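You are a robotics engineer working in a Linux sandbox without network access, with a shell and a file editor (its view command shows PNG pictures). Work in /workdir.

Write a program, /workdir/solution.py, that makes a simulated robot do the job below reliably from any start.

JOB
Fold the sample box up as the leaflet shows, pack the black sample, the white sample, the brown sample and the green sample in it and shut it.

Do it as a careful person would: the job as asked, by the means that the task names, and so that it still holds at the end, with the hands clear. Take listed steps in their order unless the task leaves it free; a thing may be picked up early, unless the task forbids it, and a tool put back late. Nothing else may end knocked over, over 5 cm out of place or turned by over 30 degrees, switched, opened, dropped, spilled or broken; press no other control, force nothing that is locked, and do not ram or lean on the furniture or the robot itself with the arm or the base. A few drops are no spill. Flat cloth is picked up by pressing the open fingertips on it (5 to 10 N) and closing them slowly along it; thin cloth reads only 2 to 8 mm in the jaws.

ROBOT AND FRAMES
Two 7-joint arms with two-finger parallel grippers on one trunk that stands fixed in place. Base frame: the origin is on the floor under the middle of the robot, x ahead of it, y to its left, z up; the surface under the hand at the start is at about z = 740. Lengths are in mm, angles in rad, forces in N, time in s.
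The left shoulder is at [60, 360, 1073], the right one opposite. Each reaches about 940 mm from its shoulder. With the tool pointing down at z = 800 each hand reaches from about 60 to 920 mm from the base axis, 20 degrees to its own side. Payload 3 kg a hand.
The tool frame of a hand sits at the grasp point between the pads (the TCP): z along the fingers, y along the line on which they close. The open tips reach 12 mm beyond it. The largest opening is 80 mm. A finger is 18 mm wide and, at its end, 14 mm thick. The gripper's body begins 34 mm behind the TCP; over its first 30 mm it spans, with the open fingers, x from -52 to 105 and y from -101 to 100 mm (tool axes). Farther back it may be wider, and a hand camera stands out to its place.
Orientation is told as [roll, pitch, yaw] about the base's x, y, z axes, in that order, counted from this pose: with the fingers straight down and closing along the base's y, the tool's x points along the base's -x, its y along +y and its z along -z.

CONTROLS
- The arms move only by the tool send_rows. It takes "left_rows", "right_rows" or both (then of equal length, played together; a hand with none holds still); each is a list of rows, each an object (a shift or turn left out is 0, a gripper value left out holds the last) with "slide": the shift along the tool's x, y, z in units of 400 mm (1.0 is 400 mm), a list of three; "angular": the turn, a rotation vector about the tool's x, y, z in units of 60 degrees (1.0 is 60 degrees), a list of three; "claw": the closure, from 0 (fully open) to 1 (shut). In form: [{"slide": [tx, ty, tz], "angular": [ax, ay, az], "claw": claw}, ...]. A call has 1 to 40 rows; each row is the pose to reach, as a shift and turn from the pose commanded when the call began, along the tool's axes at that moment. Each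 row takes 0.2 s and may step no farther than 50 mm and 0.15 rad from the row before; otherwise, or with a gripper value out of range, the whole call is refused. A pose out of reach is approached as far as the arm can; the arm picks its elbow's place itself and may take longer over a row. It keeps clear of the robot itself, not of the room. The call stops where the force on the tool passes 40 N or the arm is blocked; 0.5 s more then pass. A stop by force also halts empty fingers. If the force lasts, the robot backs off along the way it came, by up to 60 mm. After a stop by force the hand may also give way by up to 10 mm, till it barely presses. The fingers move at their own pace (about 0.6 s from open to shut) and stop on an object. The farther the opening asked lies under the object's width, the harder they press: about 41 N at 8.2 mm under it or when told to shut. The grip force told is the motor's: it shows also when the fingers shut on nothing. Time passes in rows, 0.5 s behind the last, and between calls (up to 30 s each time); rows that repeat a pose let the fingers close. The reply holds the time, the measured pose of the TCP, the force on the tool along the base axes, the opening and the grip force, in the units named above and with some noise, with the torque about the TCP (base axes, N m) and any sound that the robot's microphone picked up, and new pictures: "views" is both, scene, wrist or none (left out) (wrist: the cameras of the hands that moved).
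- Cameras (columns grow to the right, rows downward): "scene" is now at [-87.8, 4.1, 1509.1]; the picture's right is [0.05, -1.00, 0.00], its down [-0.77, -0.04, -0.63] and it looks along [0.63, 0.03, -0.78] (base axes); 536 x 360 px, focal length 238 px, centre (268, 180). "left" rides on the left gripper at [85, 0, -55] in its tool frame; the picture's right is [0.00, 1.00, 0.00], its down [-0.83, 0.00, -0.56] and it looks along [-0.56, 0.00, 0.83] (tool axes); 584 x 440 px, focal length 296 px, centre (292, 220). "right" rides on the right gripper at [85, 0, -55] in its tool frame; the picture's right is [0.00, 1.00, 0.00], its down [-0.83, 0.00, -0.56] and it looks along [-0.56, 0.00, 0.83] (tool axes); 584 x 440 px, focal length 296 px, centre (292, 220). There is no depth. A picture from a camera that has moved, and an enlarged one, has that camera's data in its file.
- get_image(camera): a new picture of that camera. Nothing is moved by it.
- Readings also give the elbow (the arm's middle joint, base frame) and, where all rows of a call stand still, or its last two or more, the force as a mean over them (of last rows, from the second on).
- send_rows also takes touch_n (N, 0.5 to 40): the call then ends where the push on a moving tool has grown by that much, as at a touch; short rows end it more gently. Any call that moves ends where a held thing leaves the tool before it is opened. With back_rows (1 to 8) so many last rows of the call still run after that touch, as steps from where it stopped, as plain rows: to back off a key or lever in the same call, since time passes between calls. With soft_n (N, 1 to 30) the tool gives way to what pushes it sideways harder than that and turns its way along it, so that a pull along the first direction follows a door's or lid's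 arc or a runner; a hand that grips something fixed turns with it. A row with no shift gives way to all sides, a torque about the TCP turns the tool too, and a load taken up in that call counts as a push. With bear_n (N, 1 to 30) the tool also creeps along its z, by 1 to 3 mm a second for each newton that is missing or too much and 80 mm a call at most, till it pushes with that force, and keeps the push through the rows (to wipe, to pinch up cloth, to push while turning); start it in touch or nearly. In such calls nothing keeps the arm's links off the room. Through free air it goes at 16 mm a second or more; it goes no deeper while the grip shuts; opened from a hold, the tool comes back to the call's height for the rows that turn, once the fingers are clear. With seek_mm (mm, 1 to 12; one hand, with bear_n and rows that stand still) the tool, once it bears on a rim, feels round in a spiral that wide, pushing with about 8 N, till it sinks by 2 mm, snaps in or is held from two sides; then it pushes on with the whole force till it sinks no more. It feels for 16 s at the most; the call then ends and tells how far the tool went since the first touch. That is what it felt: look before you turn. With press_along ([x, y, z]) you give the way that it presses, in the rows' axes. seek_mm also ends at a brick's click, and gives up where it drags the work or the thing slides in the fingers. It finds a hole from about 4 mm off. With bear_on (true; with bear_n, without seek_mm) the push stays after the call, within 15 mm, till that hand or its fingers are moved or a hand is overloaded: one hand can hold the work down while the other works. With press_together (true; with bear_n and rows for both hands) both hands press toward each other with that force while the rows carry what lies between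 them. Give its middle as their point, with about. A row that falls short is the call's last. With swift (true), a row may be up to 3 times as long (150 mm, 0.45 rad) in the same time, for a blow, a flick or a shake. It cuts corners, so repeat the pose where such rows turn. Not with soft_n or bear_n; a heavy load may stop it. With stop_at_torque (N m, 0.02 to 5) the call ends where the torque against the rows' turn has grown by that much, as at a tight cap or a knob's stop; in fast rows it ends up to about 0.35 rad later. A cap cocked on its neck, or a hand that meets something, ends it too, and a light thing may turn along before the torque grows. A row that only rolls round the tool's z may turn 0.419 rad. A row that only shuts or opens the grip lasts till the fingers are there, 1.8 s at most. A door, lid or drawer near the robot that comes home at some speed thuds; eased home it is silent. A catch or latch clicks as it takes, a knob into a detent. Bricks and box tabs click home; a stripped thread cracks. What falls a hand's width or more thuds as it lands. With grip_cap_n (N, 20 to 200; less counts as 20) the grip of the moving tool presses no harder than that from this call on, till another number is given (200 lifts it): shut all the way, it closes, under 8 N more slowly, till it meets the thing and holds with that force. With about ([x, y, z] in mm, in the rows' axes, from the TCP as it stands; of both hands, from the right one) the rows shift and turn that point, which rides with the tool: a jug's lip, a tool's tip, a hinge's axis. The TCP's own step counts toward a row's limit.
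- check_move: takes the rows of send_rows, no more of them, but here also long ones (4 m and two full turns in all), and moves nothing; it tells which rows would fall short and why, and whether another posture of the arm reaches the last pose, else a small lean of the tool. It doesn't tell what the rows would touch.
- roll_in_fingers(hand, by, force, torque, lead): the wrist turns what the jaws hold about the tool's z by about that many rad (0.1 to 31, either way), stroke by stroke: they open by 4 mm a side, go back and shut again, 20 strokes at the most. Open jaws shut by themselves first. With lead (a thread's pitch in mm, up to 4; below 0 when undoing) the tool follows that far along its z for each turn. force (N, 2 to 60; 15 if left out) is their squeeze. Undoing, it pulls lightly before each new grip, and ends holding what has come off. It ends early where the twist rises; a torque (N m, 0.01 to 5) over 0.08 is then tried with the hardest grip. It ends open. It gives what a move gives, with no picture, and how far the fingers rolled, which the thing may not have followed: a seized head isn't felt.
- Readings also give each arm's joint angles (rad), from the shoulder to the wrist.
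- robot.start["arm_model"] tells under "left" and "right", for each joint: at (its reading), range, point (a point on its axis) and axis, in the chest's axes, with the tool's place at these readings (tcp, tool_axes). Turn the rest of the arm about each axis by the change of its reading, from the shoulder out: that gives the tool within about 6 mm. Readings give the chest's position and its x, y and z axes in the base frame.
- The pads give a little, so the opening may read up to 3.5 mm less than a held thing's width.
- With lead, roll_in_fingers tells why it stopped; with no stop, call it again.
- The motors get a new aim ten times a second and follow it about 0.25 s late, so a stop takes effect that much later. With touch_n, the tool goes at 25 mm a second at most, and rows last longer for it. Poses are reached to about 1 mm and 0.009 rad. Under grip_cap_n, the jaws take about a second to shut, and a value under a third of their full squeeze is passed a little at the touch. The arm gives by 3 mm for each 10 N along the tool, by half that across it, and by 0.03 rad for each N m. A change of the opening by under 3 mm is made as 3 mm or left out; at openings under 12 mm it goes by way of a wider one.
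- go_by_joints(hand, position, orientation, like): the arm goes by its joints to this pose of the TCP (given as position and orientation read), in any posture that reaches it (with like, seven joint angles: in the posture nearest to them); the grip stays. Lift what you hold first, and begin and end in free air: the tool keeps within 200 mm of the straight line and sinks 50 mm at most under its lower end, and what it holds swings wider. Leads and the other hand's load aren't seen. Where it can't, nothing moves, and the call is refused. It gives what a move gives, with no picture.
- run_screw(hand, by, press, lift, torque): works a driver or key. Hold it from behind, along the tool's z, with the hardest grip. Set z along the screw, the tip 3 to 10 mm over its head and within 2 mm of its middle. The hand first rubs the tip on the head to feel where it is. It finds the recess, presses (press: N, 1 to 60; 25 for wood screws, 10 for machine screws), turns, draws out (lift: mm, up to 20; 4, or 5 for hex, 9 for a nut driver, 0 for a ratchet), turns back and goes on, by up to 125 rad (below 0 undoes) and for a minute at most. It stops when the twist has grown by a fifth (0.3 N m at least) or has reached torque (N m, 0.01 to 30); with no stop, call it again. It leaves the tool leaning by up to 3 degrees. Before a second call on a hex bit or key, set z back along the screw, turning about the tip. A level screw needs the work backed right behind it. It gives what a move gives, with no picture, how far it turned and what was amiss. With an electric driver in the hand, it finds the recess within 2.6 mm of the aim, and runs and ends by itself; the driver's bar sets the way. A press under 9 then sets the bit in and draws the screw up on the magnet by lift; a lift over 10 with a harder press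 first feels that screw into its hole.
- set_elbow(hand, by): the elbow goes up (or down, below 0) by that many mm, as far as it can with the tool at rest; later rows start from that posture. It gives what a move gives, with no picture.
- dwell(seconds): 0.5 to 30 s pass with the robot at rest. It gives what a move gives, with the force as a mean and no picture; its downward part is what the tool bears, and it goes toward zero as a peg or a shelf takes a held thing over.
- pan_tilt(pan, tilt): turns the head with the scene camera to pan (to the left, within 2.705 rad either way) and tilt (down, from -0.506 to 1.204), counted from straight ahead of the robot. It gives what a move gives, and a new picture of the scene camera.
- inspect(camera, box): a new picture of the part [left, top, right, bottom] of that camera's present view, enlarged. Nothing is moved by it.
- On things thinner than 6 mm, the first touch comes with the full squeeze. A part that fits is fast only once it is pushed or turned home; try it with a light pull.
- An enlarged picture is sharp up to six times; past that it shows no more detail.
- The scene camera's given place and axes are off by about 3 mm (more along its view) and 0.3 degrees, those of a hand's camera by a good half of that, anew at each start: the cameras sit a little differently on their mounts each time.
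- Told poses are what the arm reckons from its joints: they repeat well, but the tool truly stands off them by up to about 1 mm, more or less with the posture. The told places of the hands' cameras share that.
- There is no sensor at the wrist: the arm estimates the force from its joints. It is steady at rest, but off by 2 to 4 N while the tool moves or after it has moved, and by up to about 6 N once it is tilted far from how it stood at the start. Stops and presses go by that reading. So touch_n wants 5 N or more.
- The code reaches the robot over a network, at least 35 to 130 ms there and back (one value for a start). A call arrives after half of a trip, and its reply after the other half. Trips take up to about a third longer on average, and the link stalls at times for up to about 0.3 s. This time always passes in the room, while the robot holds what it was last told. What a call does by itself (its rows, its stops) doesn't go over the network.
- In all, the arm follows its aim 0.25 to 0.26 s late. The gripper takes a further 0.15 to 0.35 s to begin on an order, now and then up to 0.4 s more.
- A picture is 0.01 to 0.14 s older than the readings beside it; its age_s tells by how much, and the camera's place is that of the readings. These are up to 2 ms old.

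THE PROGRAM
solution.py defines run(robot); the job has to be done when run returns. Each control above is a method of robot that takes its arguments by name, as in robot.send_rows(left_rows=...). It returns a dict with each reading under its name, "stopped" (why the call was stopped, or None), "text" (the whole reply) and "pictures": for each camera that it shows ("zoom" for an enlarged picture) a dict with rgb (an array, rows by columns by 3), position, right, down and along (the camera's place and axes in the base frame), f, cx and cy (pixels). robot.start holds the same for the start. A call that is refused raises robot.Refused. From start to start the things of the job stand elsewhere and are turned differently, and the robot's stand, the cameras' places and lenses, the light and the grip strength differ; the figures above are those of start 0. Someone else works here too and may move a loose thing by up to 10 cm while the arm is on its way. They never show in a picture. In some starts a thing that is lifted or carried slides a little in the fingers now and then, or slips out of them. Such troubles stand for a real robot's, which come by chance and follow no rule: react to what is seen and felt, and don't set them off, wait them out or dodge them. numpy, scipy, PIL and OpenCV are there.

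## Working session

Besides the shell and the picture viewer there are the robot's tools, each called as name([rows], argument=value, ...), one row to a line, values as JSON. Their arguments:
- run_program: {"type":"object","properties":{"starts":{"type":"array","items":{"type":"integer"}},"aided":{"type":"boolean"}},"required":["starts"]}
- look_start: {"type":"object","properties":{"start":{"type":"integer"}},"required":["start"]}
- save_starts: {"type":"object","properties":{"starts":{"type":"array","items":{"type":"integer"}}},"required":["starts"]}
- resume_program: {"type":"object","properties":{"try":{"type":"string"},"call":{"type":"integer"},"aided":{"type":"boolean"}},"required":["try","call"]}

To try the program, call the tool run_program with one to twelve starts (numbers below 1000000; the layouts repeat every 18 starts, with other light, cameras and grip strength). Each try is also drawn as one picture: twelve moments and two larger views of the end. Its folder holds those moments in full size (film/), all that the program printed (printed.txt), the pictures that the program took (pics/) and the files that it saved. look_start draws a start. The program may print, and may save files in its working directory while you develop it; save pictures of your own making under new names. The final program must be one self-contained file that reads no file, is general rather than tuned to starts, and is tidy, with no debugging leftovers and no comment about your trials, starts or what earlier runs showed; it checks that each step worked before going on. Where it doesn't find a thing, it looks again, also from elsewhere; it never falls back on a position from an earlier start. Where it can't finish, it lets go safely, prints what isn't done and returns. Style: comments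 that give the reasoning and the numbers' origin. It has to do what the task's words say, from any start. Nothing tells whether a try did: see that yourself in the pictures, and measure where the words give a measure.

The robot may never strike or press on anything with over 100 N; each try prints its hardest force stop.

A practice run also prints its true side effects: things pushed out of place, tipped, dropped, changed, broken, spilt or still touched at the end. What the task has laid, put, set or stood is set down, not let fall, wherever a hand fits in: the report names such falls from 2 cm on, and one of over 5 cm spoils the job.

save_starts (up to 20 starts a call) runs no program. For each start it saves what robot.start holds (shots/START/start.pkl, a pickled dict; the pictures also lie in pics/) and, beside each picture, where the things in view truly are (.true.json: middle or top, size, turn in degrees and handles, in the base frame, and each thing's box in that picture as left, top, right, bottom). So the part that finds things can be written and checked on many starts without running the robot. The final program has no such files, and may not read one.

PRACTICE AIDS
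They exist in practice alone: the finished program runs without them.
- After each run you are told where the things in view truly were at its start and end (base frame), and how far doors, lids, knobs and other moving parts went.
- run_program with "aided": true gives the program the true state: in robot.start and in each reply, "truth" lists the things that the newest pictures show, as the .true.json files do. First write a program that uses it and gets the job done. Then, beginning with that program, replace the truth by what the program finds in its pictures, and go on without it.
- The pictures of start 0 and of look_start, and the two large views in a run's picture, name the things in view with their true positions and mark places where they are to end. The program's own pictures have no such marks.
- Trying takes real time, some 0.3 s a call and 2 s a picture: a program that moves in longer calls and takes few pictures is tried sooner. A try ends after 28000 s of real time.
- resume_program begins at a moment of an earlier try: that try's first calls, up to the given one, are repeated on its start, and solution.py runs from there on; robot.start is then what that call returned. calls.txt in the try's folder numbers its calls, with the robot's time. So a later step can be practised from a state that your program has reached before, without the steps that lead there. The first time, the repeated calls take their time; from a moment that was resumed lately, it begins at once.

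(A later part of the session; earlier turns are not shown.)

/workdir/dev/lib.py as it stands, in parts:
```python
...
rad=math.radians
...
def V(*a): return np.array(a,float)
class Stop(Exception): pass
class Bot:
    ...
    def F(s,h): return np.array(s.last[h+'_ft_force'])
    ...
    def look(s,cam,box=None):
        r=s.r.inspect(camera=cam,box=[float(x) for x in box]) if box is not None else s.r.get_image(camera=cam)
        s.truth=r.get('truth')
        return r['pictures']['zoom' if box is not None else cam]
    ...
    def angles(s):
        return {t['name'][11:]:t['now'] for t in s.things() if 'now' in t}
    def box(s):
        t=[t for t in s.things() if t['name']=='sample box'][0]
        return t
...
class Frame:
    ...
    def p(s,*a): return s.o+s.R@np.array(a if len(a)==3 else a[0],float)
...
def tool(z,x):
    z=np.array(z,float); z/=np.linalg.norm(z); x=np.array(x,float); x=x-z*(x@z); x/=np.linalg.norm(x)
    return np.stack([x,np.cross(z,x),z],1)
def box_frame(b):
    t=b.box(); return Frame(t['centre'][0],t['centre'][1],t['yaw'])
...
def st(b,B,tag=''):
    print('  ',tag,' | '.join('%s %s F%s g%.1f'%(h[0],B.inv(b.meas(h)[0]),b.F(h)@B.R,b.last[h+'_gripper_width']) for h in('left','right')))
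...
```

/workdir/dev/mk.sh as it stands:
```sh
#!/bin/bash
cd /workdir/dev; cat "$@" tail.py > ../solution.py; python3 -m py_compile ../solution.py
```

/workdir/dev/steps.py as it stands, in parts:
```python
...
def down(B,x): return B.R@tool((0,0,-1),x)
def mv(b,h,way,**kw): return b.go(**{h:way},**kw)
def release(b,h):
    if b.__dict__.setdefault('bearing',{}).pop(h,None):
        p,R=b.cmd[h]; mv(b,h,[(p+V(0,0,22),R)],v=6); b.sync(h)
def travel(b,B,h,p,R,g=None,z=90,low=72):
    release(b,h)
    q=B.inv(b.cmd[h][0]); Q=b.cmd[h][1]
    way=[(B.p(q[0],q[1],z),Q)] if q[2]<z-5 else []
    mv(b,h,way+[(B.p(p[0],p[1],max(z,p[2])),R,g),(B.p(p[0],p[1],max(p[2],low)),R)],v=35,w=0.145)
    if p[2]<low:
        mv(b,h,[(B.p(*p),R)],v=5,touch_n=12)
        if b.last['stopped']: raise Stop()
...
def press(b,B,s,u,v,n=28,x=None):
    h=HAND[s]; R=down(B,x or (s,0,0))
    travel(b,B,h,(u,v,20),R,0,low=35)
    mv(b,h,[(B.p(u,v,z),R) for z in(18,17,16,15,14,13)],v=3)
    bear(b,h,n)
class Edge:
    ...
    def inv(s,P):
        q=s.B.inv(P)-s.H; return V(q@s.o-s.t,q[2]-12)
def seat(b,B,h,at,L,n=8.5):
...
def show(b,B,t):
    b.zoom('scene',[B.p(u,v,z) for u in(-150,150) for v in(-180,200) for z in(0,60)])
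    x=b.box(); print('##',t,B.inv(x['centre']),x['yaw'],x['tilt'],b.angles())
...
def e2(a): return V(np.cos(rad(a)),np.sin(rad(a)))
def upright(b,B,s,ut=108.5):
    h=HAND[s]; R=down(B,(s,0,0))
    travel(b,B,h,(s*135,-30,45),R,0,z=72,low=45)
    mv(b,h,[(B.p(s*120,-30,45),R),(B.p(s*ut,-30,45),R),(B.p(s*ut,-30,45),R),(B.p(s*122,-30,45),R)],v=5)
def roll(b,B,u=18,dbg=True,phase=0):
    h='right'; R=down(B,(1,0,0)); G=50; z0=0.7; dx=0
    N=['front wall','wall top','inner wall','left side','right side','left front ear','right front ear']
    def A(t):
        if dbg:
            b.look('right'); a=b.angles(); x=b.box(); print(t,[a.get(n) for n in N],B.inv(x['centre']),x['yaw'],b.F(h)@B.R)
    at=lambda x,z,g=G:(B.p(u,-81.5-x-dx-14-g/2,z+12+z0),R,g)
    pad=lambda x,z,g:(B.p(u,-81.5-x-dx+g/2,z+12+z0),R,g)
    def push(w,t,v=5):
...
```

View /workdir/pics/a.png

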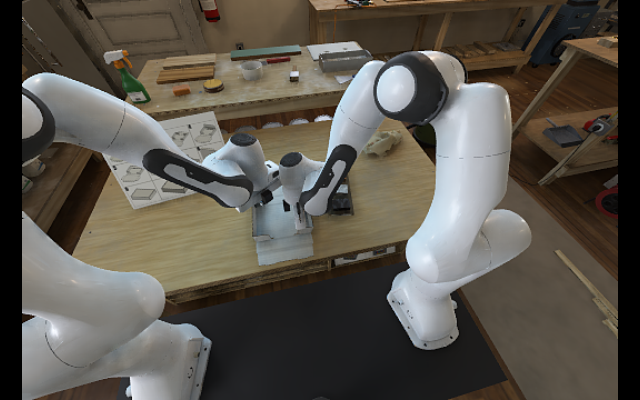

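```bash
cd /workdir/dev && cat mock.py; cat tail.py; sed -n 1,60p arm.py
```

```text
from arm import *
import sys
class Mock:
    class Refused(Exception): pass
    def __init__(s,n,box=None):
        s.start=pickle.load(open('/workdir/shots/%d/start.pkl'%n,'rb'))
        s.start['truth']=json.load(open('/workdir/shots/%d/pics/000_scene.true.json'%n))['things']
        if box:
            t=[t for t in s.start['truth'] if t['name']=='sample box'][0]; t['centre'][:2]=box[:2]; t['yaw']=box[2]
        s.q={h:np.array(s.start[h+'_joint angles']) for h in('left','right')}
        s.p={h:(V(*s.start[h+'_position']),Rot.from_euler('xyz',s.start[h+'_orientation']).as_matrix()@R0) for h in s.q}
        s.g={'left':80,'right':80}; s.t=0; s.n=0; s.log=[]; s.tag=''
    def rd(s):
        d={'stopped':None,'text':'','t':s.t,'truth':s.start['truth'],'pictures':dict(s.start['pictures'],zoom=s.start['pictures']['scene'])}
        for h in s.q:
            d[h+'_position']=s.p[h][0]; d[h+'_orientation']=Rot.from_matrix(s.p[h][1]@R0).as_euler('xyz'); d[h+'_ft_force']=[0,0,0]; d[h+'_gripper_width']=s.g[h]; d[h+'_joint angles']=s.q[h]
        return d
    def send_rows(s,left_rows=None,right_rows=None,**kw):
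        W={h:r for h,r in(('left',left_rows),('right',right_rows)) if r}; P0=dict(s.p); s.n+=1
        for i in range(len(next(iter(W.values())))):
            err=0
            for h in W:
                r=W[h][i]; p,R=P0[h]
                s.p[h]=(p+R@V(*r['slide'])*400,R@Rot.from_rotvec(V(*r['angular'])*np.pi/3).as_matrix())
                s.q[h],e=ik(h,*s.p[h],s.q[h],12); err=max(err,e)
                if 'claw' in r: s.g[h]=80*(1-r['claw'])
            lim,jl=min((min(s.q[h][j]-AM[h]['range'][j][0],AM[h]['range'][j][1]-s.q[h][j]),h[0]+str(j+1)) for h in W for j in range(7))
            s.t+=.2; s.log.append((s.tag,s.n,*clear(s.q['left'],s.q['right']),err,lim,jl))
        s.t+=.6
        return s.rd()
    def go_by_joints(s,hand,position,orientation,like=None):
        p=V(*position); R=Rot.from_euler('xyz',orientation).as_matrix()@R0
        s.q[hand],e=ik(hand,p,R,like if like is not None else s.q[hand]); s.p[hand]=(p,R); s.t+=3
        return s.rd()
    def dwell(s,seconds): s.t+=seconds; return s.rd()
    def get_image(s,**k): return s.rd()
    inspect=get_image
    def report(s):
        out=[]
        for tg in dict.fromkeys(l[0] for l in s.log):
            L=[l for l in s.log if l[0]==tg]; m=min(L,key=lambda l:l[2]); e=max(l[4] for l in L); lim=min(l[5:7] for l in L)
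            out.append('%s:%.0f'%(tg,m[2])+('(%d,%d)'%m[3] if m[2]<15 else '')+(' REACH%.0f'%(e*300) if e>0.005 else '')+(' LIM%.2f%s'%lim if lim[0]<0.1 else ''))
        from post import swivel
        return 't=%.0f sw=%.0f,%.0f '%(s.t,swivel('left',s.q['left']),swivel('right',s.q['right']))+' '.join(out)
if __name__=='__main__':
    import runpy,io,contextlib
    for a in sys.argv[1:]:
        m=Mock(int(a)) if ',' not in a else Mock(13,[float(x) for x in a.split(',')])
        with contextlib.redirect_stdout(io.StringIO()): runpy.run_path('/workdir/solution.py')['run'](m)
        print(a,m.report())
_run=run
def run(robot):
    try: _run(robot)
    except Stop: print('stop')
from lib import *
import pickle
S0=pickle.load(open('/workdir/shots/0/start.pkl','rb'))
AM=S0['arm_model']; CH=V(0,0,1073)
def fk(h,q):
    m=AM[h]; R=np.eye(3); t=np.zeros(3); P=[];A=[];T=[]
    for i in range(7):
        p=V(*m['point'][i]); a=V(*m['axis'][i]); a/=np.linalg.norm(a)
        P.append(R@p+t+CH); A.append(R@a)
        Q=Rot.from_rotvec(a*(q[i]-m['at'][i])).as_matrix()
        t=t+R@(p-Q@p); R=R@Q; T.append((R,t))
    return R@V(*m['tcp'])+t+CH, R@np.array(m['tool_axes']).T, np.array(P), np.array(A)
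def ik(h,p,R,q0,n=60):
    q=np.array(q0,float); lo,hi=np.array(AM[h]['range']).T
    for _ in range(n):
        x,Q,P,A=fk(h,q)
        e=np.r_[(p-x)/300,Rot.from_matrix(R@Q.T).as_rotvec()]
        if np.linalg.norm(e)<1e-4: break
        e*=min(1,0.25/np.linalg.norm(e))
        J=np.vstack([np.cross(A,x-P).T/300,A.T])
        q=np.clip(q+J.T@np.linalg.solve(J@J.T+1e-4*np.eye(6),e),lo,hi)
    return q,np.linalg.norm(e)
def spheres(h,q):
    x,Q,P,A=fk(h,q); out=[]
    def seg(a,b,r,n=4):
        for t in np.linspace(0,1,n): out.append(np.r_[a+(b-a)*t,r])
    w=P[5]; a6=A[5]; fa=(P[5]-P[3]); fa/=np.linalg.norm(fa)
    a5=A[4]*np.sign(A[4]@fa)
    inw=-a6 if h=='left' else a6
    z=Q[:,2]
    seg(P[3],w-a5*230,58); seg(w-a5*230,w-a5*150+inw*65,48); seg(w-a5*140+inw*80,w+inw*92,42,5)
    seg(w-inw*5,w+inw*62,50)
    c7=x-z*210.4
    seg(c7-z*35,c7+z*55,46)
    seg(w,c7,46)
    T=lambda *a: x+Q@V(*a)
    for sg in(1,-1): seg(T(0,0,-130),T(0,sg*70,-128),24)
    for zz in(-54,-80): seg(T(0,-80,zz),T(0,80,zz),22,8)
    seg(T(-38,0,-55),T(-38,0,-77),18,2)
    seg(T(30,0,-95),T(70,0,-72),10); seg(T(88,0,-58),T(88,0,-58),23,1)
    seg(T(0,0,0),T(0,0,-25),22,2)
    return np.array(out)
def clear(ql,qr):
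    a=spheres('left',ql); c=spheres('right',qr)
    d=np.linalg.norm(a[:,None,:3]-c[None,:,:3],axis=-1)-a[:,None,3]-c[None,:,3]
    return d.min(),np.unravel_index(d.argmin(),d.shape)
```

```bash
cd /workdir/dev && cat > e9.py <<'E'
def run(robot):
    b=Bot(robot); B=Frame(428,19.5,-92); b.bearing={'right':28}
    upright(b,B,-1); press(b,B,-1,-70,10); upright(b,B,1)
    travel(b,B,'right',(100,-180,100),down(B,(1,0,0)))
    show(b,B,'up'); B=box_frame(b)
    press(b,B,-1,-55,40,x=(-np.sin(rad(35)),np.cos(rad(35)),0))
    roll(b,B)
E
./mk.sh lib.py steps.py e9.py
```

```text
(no output)
```

resume_program(try="037_start16", call=104, aided=true)

```text
start 16: the program ran to its end; ended at 290 s after 40 calls; force stops 0; side effects: sample box is still touched; sample box inner is still touched; picture: runs/039_start16/film.png
truly, at the start (base frame, mm): sample box middle [426.0, 20.0, 741.0], turned -92.0 degrees; sample middle [435.0, -222.0, 762.0], turned -98.0 degrees; sample box inside top [428.0, 20.0, 743.0], turned -92.0 degrees; sample middle [512.0, -236.0, 762.0], turned -105.0 degrees; sample middle [589.0, -250.0, 762.0], turned -103.0 degrees; sample middle [665.0, -265.0, 762.0], turned -96.0 degrees; sample board middle [550.0, -243.0, 746.0], turned -101.0 degrees; sample box left lid wing middle [634.0, 127.0, 741.0], turned to 0.0 degrees (shut 90.0, open 0.0); sample box lid middle [627.0, 14.0, 741.0], turned to 0.0 degrees (shut 90.0, open 0.0); sample box lid flap middle [721.0, 11.0, 741.0], turned to 0.0 degrees (shut 90.0, open 0.0); sample box left back ear middle [532.0, 140.0, 741.0], turned to 0.0 degrees (shut 90.0, open 0.0); sample box right side middle [422.0, -103.0, 741.0], turned to 0.0 degrees (shut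 90.0, open 0.0); sample box back wall middle [529.0, 17.0, 741.0], turned to -0.0 degrees (shut 90.0, open 0.0); sample box right front ear middle [317.0, -99.0, 741.0], turned to -0.0 degrees (shut 90.0, open 0.0); box leaflet middle [741.0, 409.0, 873.0], turned -82.0 degrees; sample box right back ear middle [525.0, -106.0, 741.0], turned to 0.0 degrees (shut 90.0, open 0.0)
truly, at the end (base frame, mm): sample box middle [432.0, 17.0, 741.0], turned -92.0 degrees; sample middle [435.0, -222.0, 762.0], turned -98.0 degrees; sample box inside top [434.0, 17.0, 743.0], turned -92.0 degrees; sample middle [512.0, -236.0, 762.0], turned -105.0 degrees; sample middle [589.0, -250.0, 762.0], turned -103.0 degrees; sample middle [665.0, -265.0, 762.0], turned -96.0 degrees; sample box wall top middle [358.0, 19.0, 786.0], turned to 61.7 degrees (shut 90.0, open 0.0); sample box inner wall middle [382.0, 19.0, 791.0], turned to 11.7 degrees (shut 90.0, open 0.0); sample box front wall middle [352.0, 19.0, 763.0], turned to 95.9 degrees (shut 90.0, open 0.0); sample box left back ear middle [522.0, 99.0, 767.0], turned to 67.8 degrees (shut 90.0, open 0.0); sample box left side middle [435.0, 123.0, 763.0], turned to 77.9 degrees (shut 90.0, open 0.0); sample box right front ear middle [371.0, -68.0, 766.0], turned to 136.5 degrees (shut 90.0, open 0.0); sample box back wall middle [535.0, 14.0, 741.0], turned to 0.0 degrees (shut 90.0, open 0.0); sample box left front ear middle [372.0, 104.0, 767.0], turned to 126.3 degrees (shut 90.0, open 0.0); sample box right side middle [429.0, -88.0, 763.0], turned to 79.9 degrees (shut 90.0, open 0.0); sample box right back ear middle [516.0, -68.0, 767.0], turned to 71.1 degrees (shut 90.0, open 0.0)
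truly, parts that move: sample box left lid wing turns from 90 (shut) to 0 (open) degrees: 0 at the start, 0 to 0 on the way, 0 at the end; sample box lid turns from 90 (shut) to 0 (open) degrees: 0 at the start, 0 to 0 on the way, -0 at the end; sample box lid flap turns from 90 (shut) to 0 (open) degrees: 0 at the start, 0 to 0 on the way, -0 at the end; sample box left back ear turns from 90 (shut) to 0 (open) degrees: 0 at the start, 0 to 67.8 on the way, 67.8 at the end; sample box right side turns from 90 (shut) to 0 (open) degrees: 0 at the start, 0 to 84.2 on the way, 79.9 at the end; sample box back wall turns from 90 (shut) to 0 (open) degrees: -0 at the start, -0 to -0 on the way, 0 at the end; sample box right front ear turns from 90 (shut) to 0 (open) degrees: -0 at the start, -0 to 139.9 on the way, 136.5 at the end; sample box right back ear turns from 90 (shut) to 0 (open) degrees: 0 at the start, 0 to 71.1 on the way, 71.1 at the end
## up [0.5 1.  1. ] -92.0 0 {'left side': 84.4, 'left front ear': 87.6, 'back wall': 0.0, 'right front ear': 84.7, 'front wall': 0.0, 'inner wall': -0.0, 'wall top': -0.0, 'right back ear': 71.1, 'right side': 84.2, 'lid': -0.0, 'right lid wing': 0.0}
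   seat 87.6 [89.4  0.5] 7.6
A36 [24.6, 11.1, 9.7, 84.4, None, 87.6, 84.7] [0.9 2.  1. ] -92.0 [-0.6 -5.   0.5]
rest [8.3, 1.3, 1.3, 84.4, None, 87.6, None] [0.9 2.  1. ] -92.0 [ 0.2  0.8 -0.4]
60 [54.3, 7.8, 6.6, 84.4, 84.2, 87.6, 84.7] [0.9 2.  1. ] -92.0 [-0.7 -1.4 -3.2]
90 [85.2, 6.9, 5.8, 84.4, 83.5, 88.8, 88.7] [0.9 2.  1. ] -92.0 [-1.1 -0.3 -0.2]
b30 [92.0, 13.8, 10.8, 83.8, 83.0, 109.0, 106.4] [1.9 2.1 1. ] -92.0 [-0.3 -4.4 -0.8]
b60 [95.2, 39.8, 12.0, 78.6, 81.9, 124.2, 139.9] [1.9 3.1 1. ] -92.0 [ 0.5 -4.6  2.2]
STOPPED stopped in row 6 (right hand): the force on the tool changed by as much as was asked; the commanded pose now lies on the row's line, as far along as the tool got
b90 [95.9, 61.7, 11.7, 77.9, 79.9, 126.3, 136.5] [1.9 3.1 1. ] -92.0 [ 0.3 -3.7  3.5]
stop
```

```bash
cd /workdir && sed -n '112,124p' runs/039_start16/calls.txt | tr '\n' ';'; cd dev && python3 - <<'E'
s=open('steps.py').read()
s=s[:s.index('def roll(')]+'''def chain(A,BC,r):
    Bh=min(0.83*BC,BC-(BC-90)*(BC>90)*1.0 if BC>108 else 0.83*BC)
    Bh=min(0.83*BC,90)
    return V(0,1.5)+43*e2(A)+7*e2(A+Bh)+r*e2(A+BC)+1.5*e2(A+BC-90)
def roll(b,B,u=18,dbg=True,phase=0,z0=0.7,dx=-1.3):
    h='right'; G=32
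    N=['front wall','wall top','inner wall','left side','right side','left front ear','right front ear']
    def A(t):
        if dbg:
            b.look('right'); a=b.angles(); x=b.box(); print(t,[a.get(n) for n in N],B.inv(x['centre']),x['yaw'],b.F(h)@B.R)
    def pose(P,off,tau,g):
        zt=V(-np.sin(rad(tau)),-np.cos(rad(tau))); yf=V(np.cos(rad(tau)),-np.sin(rad(tau)))
        c=V(*P)-12*zt+off*yf
        return (B.p(u,-81.5-dx-c[0],c[1]+z0),B.R@tool((0,-zt[0],zt[1]),(1,0,0)),g)
    outer=lambda P,tau=0,g=G:pose(P,14+g/2,tau,g)
    inner=lambda P,tau=0,g=G:pose(P,g/2,tau,g)
    front=lambda P,tau=0,g=G:pose(P,-g/2,tau,g)
    def push(w,t,v=5,**k):
        mv(b,h,w,v=v,touch_n=16,**k); A(t)
        if b.last['stopped']: raise Stop()
    if phase<1:
        E=Edge(B,(u,-81.5),(0,-1),(1,0,0),G)
        d,z,e=seat(b,B,h,E,90.8,7); z0=E.H[2]; dx=e-90.8; print(z0,dx)
        arc=lambda a,r:outer((r*np.cos(rad(a)),z-0.7+r*np.sin(rad(a))))
        push([arc(a,d-dx) for a in range(3,37,3)],'A36')
        mv(b,h,[arc(a,87.6) for a in(28,20,14)]+[outer((98,15)),outer((98,8))],v=8); A('rest')
    if phase<2:
        tip=lambda a,bc:outer(chain(a,bc,41)-V(1.5,5))
        push([outer((93,8)),tip(8,5),tip(13,14),tip(17,25),tip(18,36)],'18,36')
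        push([tip(18,48),tip(18,60),tip(18,72)],'18,72')
        push([outer(chain(a,72,36),t) for a,t in((26,8),(34,16),(42,24),(50,32))],'50,72')
        push([outer(chain(a,72,35),35) for a in(58,66,73)],'73,72')
    if phase<3:
        push([front((x,z),35) for x,z in((8,40),(5,39),(2.5,38))],'88,72')
        push([front((2.5,32),35)],'88,85')
        push([front((2.5,26),35)],'88,100')
        push([front((2.2,20),30,28)],'88,120',hold=2)
        push([front((2.2,19),20,23)],'88,135',hold=2)
        push([front((2,20),10,19)],'88,150',hold=2)
    push([front((2,9),0,19)],'low')
    for g in(14,10,6):
        mv(b,h,[front((1.5,9),0,g)],v=6,hold=2); A(g)
    mv(b,h,[front((8.5,9),0,24)],hold=2); mv(b,h,[front((8.5,60),0,24)],v=20); A('out')
'''
open('steps.py','w').write(s)
E
cat > e9.py <<'E'
def run(robot):
    b=Bot(robot); B=Frame(429,19,-92); b.bearing={'left':28}
    roll(b,B)
E
./mk.sh lib.py steps.py e9.py; python3 - <<'E'
exec(open('/workdir/dev/lib.py').read()); exec(open('/workdir/dev/steps.py').read())
for a in((8,5,41),(18,36,41),(18,72,41),(18,72,36),(73,72,35),(88,72,20),(88,90,20),(88,120,20),(88,150,20)): print(a,chain(*a))
P=chain(73,72,35); print('front edge',P+46*V(np.cos(rad(35)),-np.sin(rad(35))))
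E
```

```text
112 244.7 s send_rows;113 247.4 s send_rows;114 249.8 s send_rows;115 249.8 s get_image;116 250.0 s inspect;117 251.3 s send_rows;118 254.3 s send_rows;119 255.5 s send_rows;120 257.2 s send_rows;121 259.2 s send_rows;122 260.9 s send_rows;123 262.1 s send_rows;124 263.9 s send_rows;(8, 5, 41) [89.7 16.7]
(18, 36, 41) [70.9 52.3]
(18, 72, 41) [43.9 62.6]
(18, 72, 36) [43.9 57.6]
(73, 72, 35) [-20.   69.1]
(88, 72, 20) [-22.7  56.5]
(88, 90, 20) [-25.1  48.8]
(88, 120, 20) [-23.9  36.7]
(88, 150, 20) [-17.4  28.6]
front edge [17.7 42.7]
```

resume_program(try="039_start16", call=121, aided=true)

```text
start 16: the program ran to its end; ended at 300 s after 41 calls; force stops 1, the hardest at 52 N; side effects: sample box is still touched; sample box front is still touched; sample box inner is still touched; picture: runs/040_start16/film.png
truly, at the start (base frame, mm): sample box middle [426.0, 20.0, 741.0], turned -92.0 degrees; sample middle [435.0, -222.0, 762.0], turned -98.0 degrees; sample box inside top [428.0, 20.0, 743.0], turned -92.0 degrees; sample middle [512.0, -236.0, 762.0], turned -105.0 degrees; sample middle [589.0, -250.0, 762.0], turned -103.0 degrees; sample middle [665.0, -265.0, 762.0], turned -96.0 degrees; sample board middle [550.0, -243.0, 746.0], turned -101.0 degrees; sample box left lid wing middle [634.0, 127.0, 741.0], turned to 0.0 degrees (shut 90.0, open 0.0); sample box lid middle [627.0, 14.0, 741.0], turned to 0.0 degrees (shut 90.0, open 0.0); sample box lid flap middle [721.0, 11.0, 741.0], turned to 0.0 degrees (shut 90.0, open 0.0); sample box left back ear middle [532.0, 140.0, 741.0], turned to 0.0 degrees (shut 90.0, open 0.0); sample box right side middle [422.0, -103.0, 741.0], turned to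 0.0 degrees (shut 90.0, open 0.0); sample box back wall middle [529.0, 17.0, 741.0], turned to -0.0 degrees (shut 90.0, open 0.0); sample box right front ear middle [317.0, -99.0, 741.0], turned to -0.0 degrees (shut 90.0, open 0.0); box leaflet middle [741.0, 409.0, 873.0], turned -82.0 degrees; sample box right back ear middle [525.0, -106.0, 741.0], turned to 0.0 degrees (shut 90.0, open 0.0)
truly, at the end (base frame, mm): sample box middle [430.0, 17.0, 741.0], turned -92.0 degrees; sample middle [435.0, -222.0, 762.0], turned -98.0 degrees; sample box inside top [431.0, 17.0, 743.0], turned -92.0 degrees; sample box inner wall middle [363.0, 19.0, 765.0], turned to 60.4 degrees (shut 90.0, open 0.0); sample box front wall middle [348.0, 20.0, 763.0], turned to 88.5 degrees (shut 90.0, open 0.0); sample box wall top middle [350.0, 20.0, 784.0], turned to 96.2 degrees (shut 90.0, open 0.0); sample box left back ear middle [520.0, 92.0, 763.0], turned to 67.7 degrees (shut 90.0, open 0.0); sample box right front ear middle [348.0, -55.0, 763.0], turned to 89.5 degrees (shut 90.0, open 0.0); sample box left side middle [434.0, 118.0, 763.0], turned to 89.9 degrees (shut 90.0, open 0.0); sample box back wall middle [533.0, 13.0, 742.0], turned to 0.0 degrees (shut 90.0, open 0.0); sample box left front ear middle [354.0, 94.0, 763.0], turned to 89.5 degrees (shut 90.0, open 0.0); sample box right side middle [426.0, -85.0, 763.0], turned to 89.9 degrees (shut 90.0, open 0.0); sample box lid middle [631.0, 9.0, 741.0], turned to -0.0 degrees (shut 90.0, open 0.0); sample box right lid wing middle [629.0, -105.0, 742.0], turned to 0.0 degrees (shut 90.0, open 0.0); sample box lid flap middle [724.0, 5.0, 741.0], turned to 0.0 degrees (shut 90.0, open 0.0); sample board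 middle [550.0, -243.0, 746.0], turned -101.0 degrees
truly, parts that move: sample box left lid wing turns from 90 (shut) to 0 (open) degrees: 0 at the start, 0 to 0 on the way, 0 at the end; sample box lid turns from 90 (shut) to 0 (open) degrees: 0 at the start, 0 to 0 on the way, -0 at the end; sample box lid flap turns from 90 (shut) to 0 (open) degrees: 0 at the start, 0 to 0 on the way, 0 at the end; sample box left back ear turns from 90 (shut) to 0 (open) degrees: 0 at the start, 0 to 67.8 on the way, 67.7 at the end; sample box right side turns from 90 (shut) to 0 (open) degrees: 0 at the start, 0 to 90.3 on the way, 89.9 at the end; sample box back wall turns from 90 (shut) to 0 (open) degrees: -0 at the start, -0 to -0 on the way, 0 at the end; sample box right front ear turns from 90 (shut) to 0 (open) degrees: -0 at the start, -0 to 97.8 on the way, 89.5 at the end; sample box right back ear turns from 90 (shut) to 0 (open) degrees: 0 at the start, 0 to 71.1 on the way, 71.1 at the end
   seat 87.5 [89.4  0.8] 6.5
0.6000000000000192 -1.4030919524114012
A36 [25.4, 10.5, 9.1, 84.4, 84.2, 87.6, 84.7] [0.9 2.  1. ] -92.0 [ 0.5 -5.1  0.1]
rest [8.8, 1.3, 1.4, 84.4, 84.2, 87.6, 84.7] [0.9 2.  1. ] -92.0 [-0.4  0.7 -0.1]
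18,36 [26.7, 10.6, 9.3, 84.4, 84.2, 87.6, 84.7] [0.9 2.  1. ] -92.0 [ 1.2 -5.9  0.4]
18,72 [22.6, 51.4, 14.1, 84.4, 84.2, 87.6, 84.7] [0.9 2.  1. ] -92.0 [-1.8 -2.5  3.4]
50,72 [54.2, 53.7, 10.1, 84.4, 84.2, 87.6, 84.7] [0.9 2.  1. ] -92.0 [-0.2 -0.2  1.2]
73,72 [76.3, 55.3, 9.7, 84.4, 83.5, 87.6, 87.2] [0.9 2.  1. ] -92.0 [-2.8 -1.1  2.1]
88,72 [90.9, 54.4, 8.7, 84.4, 83.5, 95.3, 96.4] [0.9 2.  1. ] -92.0 [-1.7 -1.6  4.7]
88,85 [90.6, 65.2, 9.8, 85.0, 84.5, 96.8, 97.8] [0.9 2.  1. ] -92.0 [-0.7  3.9  6.8]
88,100 [89.6, 76.5, 10.2, 86.4, 86.3, 97.0, 97.4] [1.9 2.1 1. ] -92.0 [-2.2  1.5  9.3]
88,120 [89.3, 98.0, 13.4, 90.3, 90.3, 92.2, 92.2] [1.9 2.1 1. ] -92.0 [ 0.5  1.7 10.1]
88,135 [89.8, 98.3, 35.4, 90.3, 90.3, 91.7, 91.6] [1.9 2.1 1. ] -92.0 [-0.8  3.1 11.1]
88,150 [89.8, 98.1, 50.4, 90.3, 90.3, 90.7, 90.5] [1.9 2.1 1. ] -92.0 [0.5 1.5 8.7]
low [89.8, 98.1, 57.5, 90.3, 90.3, 89.8, 89.6] [1.9 2.1 1. ] -92.0 [ 3.3  1.7 21.8]
14 [89.2, 95.6, 61.8, 89.9, 89.9, 89.5, 89.5] [1.9 2.1 1. ] -92.0 [ 2.8  4.3 19.6]
10 [88.5, 94.6, 64.3, 89.8, 89.8, 89.5, 89.5] [1.9 2.1 1. ] -92.0 [-0.7  8.1 18.8]
6 [88.5, 93.8, 65.3, 89.7, 89.7, 89.5, 89.5] [1.9 2.1 1. ] -92.0 [-1.  11.3 18.2]
STOPPED stopped in row 3 (left hand): the force on the tool passed its limit at 52 N (the readings are from after the stop); the commanded pose is now the measured one
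stop
```

```bash
cd /workdir && sed -n '138,156p' runs/040_start16/calls.txt | tr '\n' ';'; cd dev && python3 - <<'E'
s=open('steps.py').read()
a=s.index("        push([front((2.2,19),20,23)]")
s=s[:a]+'''    push([front((2.2,19),20,31)],'88,130',hold=1)
    push([front((2.2,17),10,36),front((2.2,16),0,40)],'tip',hold=1)
    push([front((2,5),0,40)],'low')
    release(b,'left')
    for g in(32,26,20,15,11,7):
        mv(b,h,[front((2,5+(g<26)*0.5),0,g)],v=6,hold=2,grip_cap_n=25); A(g); print(b.last['right_gripper_width'],b.last['right_finger_force'])
    mv(b,h,[front((10.5,6),0,24)],hold=2); mv(b,h,[front((10.5,60),0,24)],v=20); A('out')
'''
open('steps.py','w').write(s)
E
sed -i 's/roll(b,B)/roll(b,B,phase=3,z0=0.6,dx=-1.4)/' e9.py; ./mk.sh lib.py steps.py e9.py
```

```text
138 282.9 s send_rows;139 283.0 s get_image;140 284.8 s send_rows;141 284.9 s get_image;142 286.5 s send_rows;143 286.5 s get_image;144 287.5 s send_rows;145 287.6 s get_image;146 288.6 s send_rows;147 288.7 s get_image;148 290.1 s send_rows;149 290.1 s get_image;150 291.5 s send_rows;151 291.6 s get_image;152 293.0 s send_rows;153 293.2 s get_image;154 294.4 s send_rows;155 294.5 s get_image;156 296.2 s send_rows;
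```

```bash
cd /workdir/dev && python3 - <<'E'
s=open('steps.py').read()
s=s.replace("    push([front((2.2,19),20,31)]","    else: b.cmd[h]=front((2.2,20),30,28)[:2]\n    push([front((2.2,19),20,31)]")
open('steps.py','w').write(s)
E
./mk.sh lib.py steps.py e9.py
```

```text
(no output)
```

resume_program(try="040_start16", call=149, aided=true)

```text
start 16: the program ran to its end; ended at 296 s after 6 calls; force stops 0; side effects: sample box is still touched; sample box inner is still touched; picture: runs/041_start16/film.png
truly, at the start (base frame, mm): sample box middle [426.0, 20.0, 741.0], turned -92.0 degrees; sample middle [435.0, -222.0, 762.0], turned -98.0 degrees; sample box inside top [428.0, 20.0, 743.0], turned -92.0 degrees; sample middle [512.0, -236.0, 762.0], turned -105.0 degrees; sample middle [589.0, -250.0, 762.0], turned -103.0 degrees; sample middle [665.0, -265.0, 762.0], turned -96.0 degrees; sample board middle [550.0, -243.0, 746.0], turned -101.0 degrees; sample box left lid wing middle [634.0, 127.0, 741.0], turned to 0.0 degrees (shut 90.0, open 0.0); sample box lid middle [627.0, 14.0, 741.0], turned to 0.0 degrees (shut 90.0, open 0.0); sample box lid flap middle [721.0, 11.0, 741.0], turned to 0.0 degrees (shut 90.0, open 0.0); sample box left back ear middle [532.0, 140.0, 741.0], turned to 0.0 degrees (shut 90.0, open 0.0); sample box right side middle [422.0, -103.0, 741.0], turned to 0.0 degrees (shut 90.0, open 0.0); sample box back wall middle [529.0, 17.0, 741.0], turned to -0.0 degrees (shut 90.0, open 0.0); sample box right front ear middle [317.0, -99.0, 741.0], turned to -0.0 degrees (shut 90.0, open 0.0); box leaflet middle [741.0, 409.0, 873.0], turned -82.0 degrees; sample box right back ear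 middle [525.0, -106.0, 741.0], turned to 0.0 degrees (shut 90.0, open 0.0)
truly, at the end (base frame, mm): sample box middle [431.0, 17.0, 741.0], turned -92.0 degrees; sample middle [435.0, -222.0, 762.0], turned -98.0 degrees; sample box inside top [433.0, 17.0, 743.0], turned -92.0 degrees; sample middle [512.0, -236.0, 762.0], turned -105.0 degrees; sample box inner wall middle [371.0, 19.0, 770.0], turned to 36.8 degrees (shut 90.0, open 0.0); sample box front wall middle [349.0, 20.0, 763.0], turned to 87.6 degrees (shut 90.0, open 0.0); sample box wall top middle [352.0, 20.0, 784.0], turned to 95.9 degrees (shut 90.0, open 0.0); sample box left back ear middle [521.0, 94.0, 763.0], turned to 67.8 degrees (shut 90.0, open 0.0); sample box right front ear middle [351.0, -55.0, 763.0], turned to 89.4 degrees (shut 90.0, open 0.0); sample box left side middle [435.0, 119.0, 763.0], turned to 89.9 degrees (shut 90.0, open 0.0); sample box back wall middle [535.0, 14.0, 741.0], turned to 0.0 degrees (shut 90.0, open 0.0); sample box left front ear middle [355.0, 94.0, 763.0], turned to 89.4 degrees (shut 90.0, open 0.0); sample box right side middle [428.0, -84.0, 763.0], turned to 89.9 degrees (shut 90.0, open 0.0); sample box lid middle [633.0, 11.0, 742.0], turned to -0.0 degrees (shut 90.0, open 0.0); sample box right lid wing middle [632.0, -102.0, 742.0], turned to 0.0 degrees (shut 90.0, open 0.0); sample box lid flap middle [726.0, 8.0, 742.0], turned to 0.0 degrees (shut 90.0, open 0.0)
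truly, parts that move: sample box left lid wing turns from 90 (shut) to 0 (open) degrees: 0 at the start, 0 to 0 on the way, 0 at the end; sample box lid turns from 90 (shut) to 0 (open) degrees: 0 at the start, 0 to 0 on the way, -0 at the end; sample box lid flap turns from 90 (shut) to 0 (open) degrees: 0 at the start, 0 to 0 on the way, 0 at the end; sample box left back ear turns from 90 (shut) to 0 (open) degrees: 0 at the start, 0 to 67.8 on the way, 67.8 at the end; sample box right side turns from 90 (shut) to 0 (open) degrees: 0 at the start, 0 to 90.3 on the way, 89.9 at the end; sample box back wall turns from 90 (shut) to 0 (open) degrees: -0 at the start, -0 to -0 on the way, 0 at the end; sample box right front ear turns from 90 (shut) to 0 (open) degrees: -0 at the start, -0 to 97.8 on the way, 89.4 at the end; sample box right back ear turns from 90 (shut) to 0 (open) degrees: 0 at the start, 0 to 71.1 on the way, 71.1 at the end
88,130 [89.7, 97.8, 37.4, 90.3, 90.3, 91.5, 91.4] [1.9 2.1 1. ] -92.0 [-1.1 -3.5  4.3]
tip [87.6, 96.9, 32.8, 90.0, 90.0, 89.6, 89.5] [1.9 2.1 1. ] -92.0 [0.8 1.2 2.7]
STOPPED stopped in row 3 (right hand): the held thing left the tool; the commanded pose is now the measured one
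low [87.6, 95.9, 36.8, 89.9, 89.9, 89.4, 89.4] [1.9 2.1 1. ] -92.0 [-1.9  4.7  0. ]
stop
```

```bash
cd /workdir/dev && python3 - <<'E'
s=open('steps.py').read()
s=s.replace("""        mv(b,h,w,v=v,touch_n=16,**k); A(t)
""","""        mv(b,h,w,v=v,touch_n=16,**k); A(t)
        if 'left the tool' in (b.last['stopped'] or ''): mv(b,h,w[-1:],v=v,touch_n=16,**k); A(t); st(b,B)
""")
s=s.replace("mv(b,h,[front((2,5+(g<26)*0.5),0,g)],v=6,hold=2,grip_cap_n=25); A(g);","mv(b,h,[front((2,5+(g<26)*0.5),0,g)],v=6,hold=2,grip_cap_n=25,touch_n=25); A(g);")
open('steps.py','w').write(s)
E
./mk.sh lib.py steps.py e9.py
```

```text
(no output)
```

resume_program(try="040_start16", call=149, aided=true)

```text
start 16: the program ran to its end; ended at 309 s after 24 calls; force stops 0; side effects: sample box is still touched; sample box front is still touched; sample box inner is still touched; sample box roll is still touched; picture: runs/042_start16/film.png
truly, at the start (base frame, mm): sample box middle [426.0, 20.0, 741.0], turned -92.0 degrees; sample middle [435.0, -222.0, 762.0], turned -98.0 degrees; sample box inside top [428.0, 20.0, 743.0], turned -92.0 degrees; sample middle [512.0, -236.0, 762.0], turned -105.0 degrees; sample middle [589.0, -250.0, 762.0], turned -103.0 degrees; sample middle [665.0, -265.0, 762.0], turned -96.0 degrees; sample board middle [550.0, -243.0, 746.0], turned -101.0 degrees; sample box left lid wing middle [634.0, 127.0, 741.0], turned to 0.0 degrees (shut 90.0, open 0.0); sample box lid middle [627.0, 14.0, 741.0], turned to 0.0 degrees (shut 90.0, open 0.0); sample box lid flap middle [721.0, 11.0, 741.0], turned to 0.0 degrees (shut 90.0, open 0.0); sample box left back ear middle [532.0, 140.0, 741.0], turned to 0.0 degrees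 (shut 90.0, open 0.0); sample box right side middle [422.0, -103.0, 741.0], turned to 0.0 degrees (shut 90.0, open 0.0); sample box back wall middle [529.0, 17.0, 741.0], turned to -0.0 degrees (shut 90.0, open 0.0); sample box right front ear middle [317.0, -99.0, 741.0], turned to -0.0 degrees (shut 90.0, open 0.0); box leaflet middle [741.0, 409.0, 873.0], turned -82.0 degrees; sample box right back ear middle [525.0, -106.0, 741.0], turned to 0.0 degrees (shut 90.0, open 0.0)
truly, at the end (base frame, mm): sample box middle [410.0, 14.0, 777.0], turned -91.0 degrees; sample middle [435.0, -222.0, 762.0], turned -98.0 degrees; sample box inside top [412.0, 14.0, 778.0], turned -91.0 degrees; sample middle [512.0, -236.0, 762.0], turned -105.0 degrees; sample box inner wall middle [356.0, 22.0, 820.0], turned to 54.8 degrees (shut 90.0, open 0.0); sample box front wall middle [333.0, 22.0, 814.0], turned to 84.1 degrees (shut 90.0, open 0.0); sample box wall top middle [338.0, 25.0, 835.0], turned to 78.1 degrees (shut 90.0, open 0.0); sample box left back ear middle [502.0, 90.0, 767.0], turned to 67.9 degrees (shut 90.0, open 0.0); sample box right front ear middle [336.0, -52.0, 825.0], turned to 89.2 degrees (shut 90.0, open 0.0); sample box left side middle [417.0, 117.0, 781.0], turned to 89.4 degrees (shut 90.0, open 0.0); sample box back wall middle [512.0, 9.0, 760.0], turned to 8.6 degrees (shut 90.0, open 0.0); sample box left front ear middle [339.0, 95.0, 800.0], turned to 89.1 degrees (shut 90.0, open 0.0); sample box right side middle [412.0, -83.0, 814.0], turned to 89.7 degrees (shut 90.0, open 0.0); sample box lid middle [610.0, 7.0, 761.0], turned to 5.0 degrees (shut 90.0, open 0.0); sample board middle [550.0, -243.0, 746.0], turned -101.0 degrees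; box leaflet middle [741.0, 409.0, 873.0], turned -82.0 degrees
truly, parts that move: sample box left lid wing turns from 90 (shut) to 0 (open) degrees: 0 at the start, 0 to 0 on the way, 0 at the end; sample box lid turns from 90 (shut) to 0 (open) degrees: 0 at the start, -1.2 to 5 on the way, 5 at the end; sample box lid flap turns from 90 (shut) to 0 (open) degrees: 0 at the start, 0 to 0 on the way, -0 at the end; sample box left back ear turns from 90 (shut) to 0 (open) degrees: 0 at the start, 0 to 67.9 on the way, 67.9 at the end; sample box right side turns from 90 (shut) to 0 (open) degrees: 0 at the start, 0 to 90.3 on the way, 89.7 at the end; sample box back wall turns from 90 (shut) to 0 (open) degrees: -0 at the start, -1.7 to 8.6 on the way, 8.6 at the end; sample box right front ear turns from 90 (shut) to 0 (open) degrees: -0 at the start, -0 to 92.2 on the way, 89.2 at the end; sample box right back ear turns from 90 (shut) to 0 (open) degrees: 0 at the start, 0 to 71.1 on the way, 71.1 at the end
88,130 [89.7, 97.8, 37.4, 90.3, 90.3, 91.5, 91.4] [1.9 2.1 1. ] -92.0 [-1.1 -3.5  4.3]
tip [87.6, 96.9, 32.8, 90.0, 90.0, 89.6, 89.5] [1.9 2.1 1. ] -92.0 [0.8 1.2 2.7]
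STOPPED stopped in row 3 (right hand): the held thing left the tool; the commanded pose is now the measured one
low [87.5, 95.7, 36.5, 89.9, 89.9, 89.4, 89.4] [1.9 2.1 1. ] -92.0 [-2.2  4.8  0.1]
low [87.5, 95.7, 35.9, 89.9, 89.9, 89.4, 89.4] [1.9 2.1 1. ] -92.0 [-0.1  4.5 -0.9]
    l [-53.2  42.6  14.6] F[-2.5  0.1 28.4] g0.0 | r [ 18.5 -62.2  17.1] F[-0.1  4.5 -0.9] g40.3
32 [87.3, 93.4, 39.7, 89.8, 89.8, 89.4, 89.4] [ 1. -1.  4.] -92.0 [ 0.4  0.4 -0.7]
38.9 22.0
26 [87.3, 92.6, 40.9, 89.8, 89.8, 89.4, 89.4] [ 1.2 -5.   4. ] -92.0 [ 1.   2.3 -0.5]
38.9 21.7
20 [87.2, 91.9, 41.7, 89.8, 89.8, 89.4, 89.4] [ 1.3 -8.   4. ] -92.0 [-0.4 -0.2 -0.3]
38.5 21.6
15 [87.0, 90.8, 43.3, 89.8, 89.8, 89.4, 89.4] [  1.3 -10.    4. ] -92.0 [-0.2  0.2 -0.3]
38.5 20.4
11 [86.9, 90.0, 44.4, 89.8, 89.8, 89.4, 89.4] [  0.4 -12.    4. ] -92.0 [0.1 0.3 1.1]
38.5 20.0
7 [86.8, 89.3, 45.4, 89.8, 89.8, 89.4, 89.4] [  0.5 -14.    4. ] -92.0 [0.8 1.9 0.8]
38.1 19.9
out [84.1, 78.2, 54.7, 89.4, 89.7, 89.2, 89.2] [  5.7 -18.8  37. ] -91.0 [ -3.    7.  -12.1]
```

```bash
cd /workdir/dev && python3 - <<'E'
s=open('steps.py').read()
a=s.index("    push([front((2.2,17),10,36)")
s=s[:a]+'''    push([front((2.2,19.5),10,34),front((2.2,21.5),0,37)],'tip',hold=1)
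    for g,z in((33,16.8),(29,13.5),(25,12.2)):
        push([front((2.2,z),0,g)],g,hold=2); print(b.last['right_gripper_width'],b.last['right_finger_force'])
    release(b,'left')
    for g in(21,17,13,9,5):
        mv(b,h,[front((2,12.5),0,g)],v=6,hold=2,grip_cap_n=25,touch_n=25); A(g); print(b.last['right_gripper_width'],b.last['right_finger_force'])
    mv(b,h,[front((14,12.5),0,30)],hold=2); mv(b,h,[front((14,60),0,30)],v=20); A('out')
'''
open('steps.py','w').write(s)
E
./mk.sh lib.py steps.py e9.py
```

```text
(no output)
```

resume_program(try="040_start16", call=149, aided=true)

```text
start 16: the program ran to its end; ended at 310 s after 24 calls; force stops 0; side effects: sample box is still touched; sample box front is still touched; sample box inner is still touched; sample box left side is still touched; picture: runs/043_start16/film.png
truly, at the start (base frame, mm): sample box middle [426.0, 20.0, 741.0], turned -92.0 degrees; sample middle [435.0, -222.0, 762.0], turned -98.0 degrees; sample box inside top [428.0, 20.0, 743.0], turned -92.0 degrees; sample middle [512.0, -236.0, 762.0], turned -105.0 degrees; sample middle [589.0, -250.0, 762.0], turned -103.0 degrees; sample middle [665.0, -265.0, 762.0], turned -96.0 degrees; sample board middle [550.0, -243.0, 746.0], turned -101.0 degrees; sample box left lid wing middle [634.0, 127.0, 741.0], turned to 0.0 degrees (shut 90.0, open 0.0); sample box lid middle [627.0, 14.0, 741.0], turned to 0.0 degrees (shut 90.0, open 0.0); sample box lid flap middle [721.0, 11.0, 741.0], turned to 0.0 degrees (shut 90.0, open 0.0); sample box left back ear middle [532.0, 140.0, 741.0], turned to 0.0 degrees (shut 90.0, open 0.0); sample box right side middle [422.0, -103.0, 741.0], turned to 0.0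 degrees (shut 90.0, open 0.0); sample box back wall middle [529.0, 17.0, 741.0], turned to -0.0 degrees (shut 90.0, open 0.0); sample box right front ear middle [317.0, -99.0, 741.0], turned to -0.0 degrees (shut 90.0, open 0.0); box leaflet middle [741.0, 409.0, 873.0], turned -82.0 degrees; sample box right back ear middle [525.0, -106.0, 741.0], turned to 0.0 degrees (shut 90.0, open 0.0)
truly, at the end (base frame, mm): sample box middle [416.0, 17.0, 760.0], turned -92.0 degrees; sample middle [435.0, -222.0, 762.0], turned -98.0 degrees; sample box inside top [417.0, 17.0, 762.0], turned -92.0 degrees; sample box wall top middle [341.0, 21.0, 817.0], turned to 77.3 degrees (shut 90.0, open 0.0); sample box inner wall middle [360.0, 20.0, 803.0], turned to 52.2 degrees (shut 90.0, open 0.0); sample box front wall middle [336.0, 21.0, 795.0], turned to 84.4 degrees (shut 90.0, open 0.0); sample box left back ear middle [509.0, 92.0, 766.0], turned to 67.7 degrees (shut 90.0, open 0.0); sample box right front ear middle [338.0, -54.0, 796.0], turned to 89.1 degrees (shut 90.0, open 0.0); sample box left side middle [423.0, 119.0, 779.0], turned to 88.8 degrees (shut 90.0, open 0.0); sample box back wall middle [518.0, 12.0, 746.0], turned to 4.9 degrees (shut 90.0, open 0.0); sample box left front ear middle [345.0, 95.0, 793.0], turned to 89.1 degrees (shut 90.0, open 0.0); sample box right side middle [415.0, -85.0, 784.0], turned to 88.8 degrees (shut 90.0, open 0.0); sample box lid middle [615.0, 8.0, 744.0], turned to 4.1 degrees (shut 90.0, open 0.0); sample board middle [550.0, -243.0, 746.0], turned -101.0 degrees; box leaflet middle [741.0, 409.0, 873.0], turned -82.0 degrees
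truly, parts that move: sample box left lid wing turns from 90 (shut) to 0 (open) degrees: 0 at the start, 0 to 0 on the way, 0 at the end; sample box lid turns from 90 (shut) to 0 (open) degrees: 0 at the start, 0 to 4.1 on the way, 4.1 at the end; sample box lid flap turns from 90 (shut) to 0 (open) degrees: 0 at the start, 0 to 0 on the way, 0 at the end; sample box left back ear turns from 90 (shut) to 0 (open) degrees: 0 at the start, 0 to 67.8 on the way, 67.7 at the end; sample box right side turns from 90 (shut) to 0 (open) degrees: 0 at the start, 0 to 90.3 on the way, 88.8 at the end; sample box back wall turns from 90 (shut) to 0 (open) degrees: -0 at the start, -0 to 5 on the way, 4.9 at the end; sample box right front ear turns from 90 (shut) to 0 (open) degrees: -0 at the start, -0 to 92.2 on the way, 89.1 at the end; sample box right back ear turns from 90 (shut) to 0 (open) degrees: 0 at the start, 0 to 71.1 on the way, 71.1 at the end
88,130 [89.7, 98.2, 24.1, 90.3, 90.3, 91.3, 91.2] [1.9 2.1 1. ] -92.0 [-0.9  0.6  7.3]
tip [90.1, 97.9, 29.7, 90.3, 90.3, 90.5, 90.1] [1.9 2.1 1. ] -92.0 [-0.2  0.9  5. ]
33 [90.5, 98.4, 38.0, 90.3, 90.3, 89.9, 89.9] [1.9 2.1 1. ] -92.0 [0.1 1.  6.8]
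32.9 1.5
29 [90.5, 98.3, 45.9, 90.3, 90.3, 90.0, 90.0] [1.9 2.1 1. ] -92.0 [0.2 4.  4.7]
29.6 2.3
25 [90.5, 98.2, 53.8, 90.3, 90.3, 89.9, 89.9] [1.9 2.1 1. ] -92.0 [-0.2  3.   5.7]
25.2 1.9
21 [90.2, 97.3, 58.0, 90.3, 90.3, 89.7, 89.7] [2.  1.1 1. ] -92.0 [-1.   1.1  3.4]
23.3 9.6
17 [89.0, 96.2, 61.1, 90.0, 90.0, 89.5, 89.5] [2.  0.1 1. ] -92.0 [1.3 1.7 3.4]
21.8 18.6
13 [89.3, 91.9, 67.1, 89.3, 89.3, 89.5, 89.5] [ 2.1 -1.9  2. ] -92.0 [-0.4  2.4  3.2]
20.7 24.0
9 [89.2, 90.1, 69.8, 89.1, 89.1, 89.5, 89.5] [ 2.1 -2.9  1. ] -92.0 [0.  2.2 4.8]
20.4 22.8
5 [89.3, 87.2, 74.1, 88.9, 88.9, 89.5, 89.5] [ 2.2 -4.9  1. ] -92.0 [0.  2.2 2.6]
20.0 19.5
out [84.4, 77.3, 52.3, 88.8, 88.8, 89.1, 89.1] [  2.5 -12.9  20. ] -92.0 [-0.9 -0.  -1.9]
```

```bash
cd /workdir/dev && python3 - <<'E'
s=open('steps.py').read()
a=s.index("    for g in(21,17,13,9,5):")
s=s[:a]+'''    for g,t in((21,5),(17,9),(13,12),(9,12),(5,6),(5,0),(5,-6)):
        mv(b,h,[front((2,12.5),t,g)],v=6,hold=2,grip_cap_n=25,touch_n=25); A(g); print(b.last['right_gripper_width'],b.last['right_finger_force'])
    mv(b,h,[front((14,12.5),0,34)],hold=2); A('open'); mv(b,h,[front((14,60),0,60)],v=10); A('out')
'''
open('steps.py','w').write(s)
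E
./mk.sh lib.py steps.py e9.py
```

```text
(no output)
```

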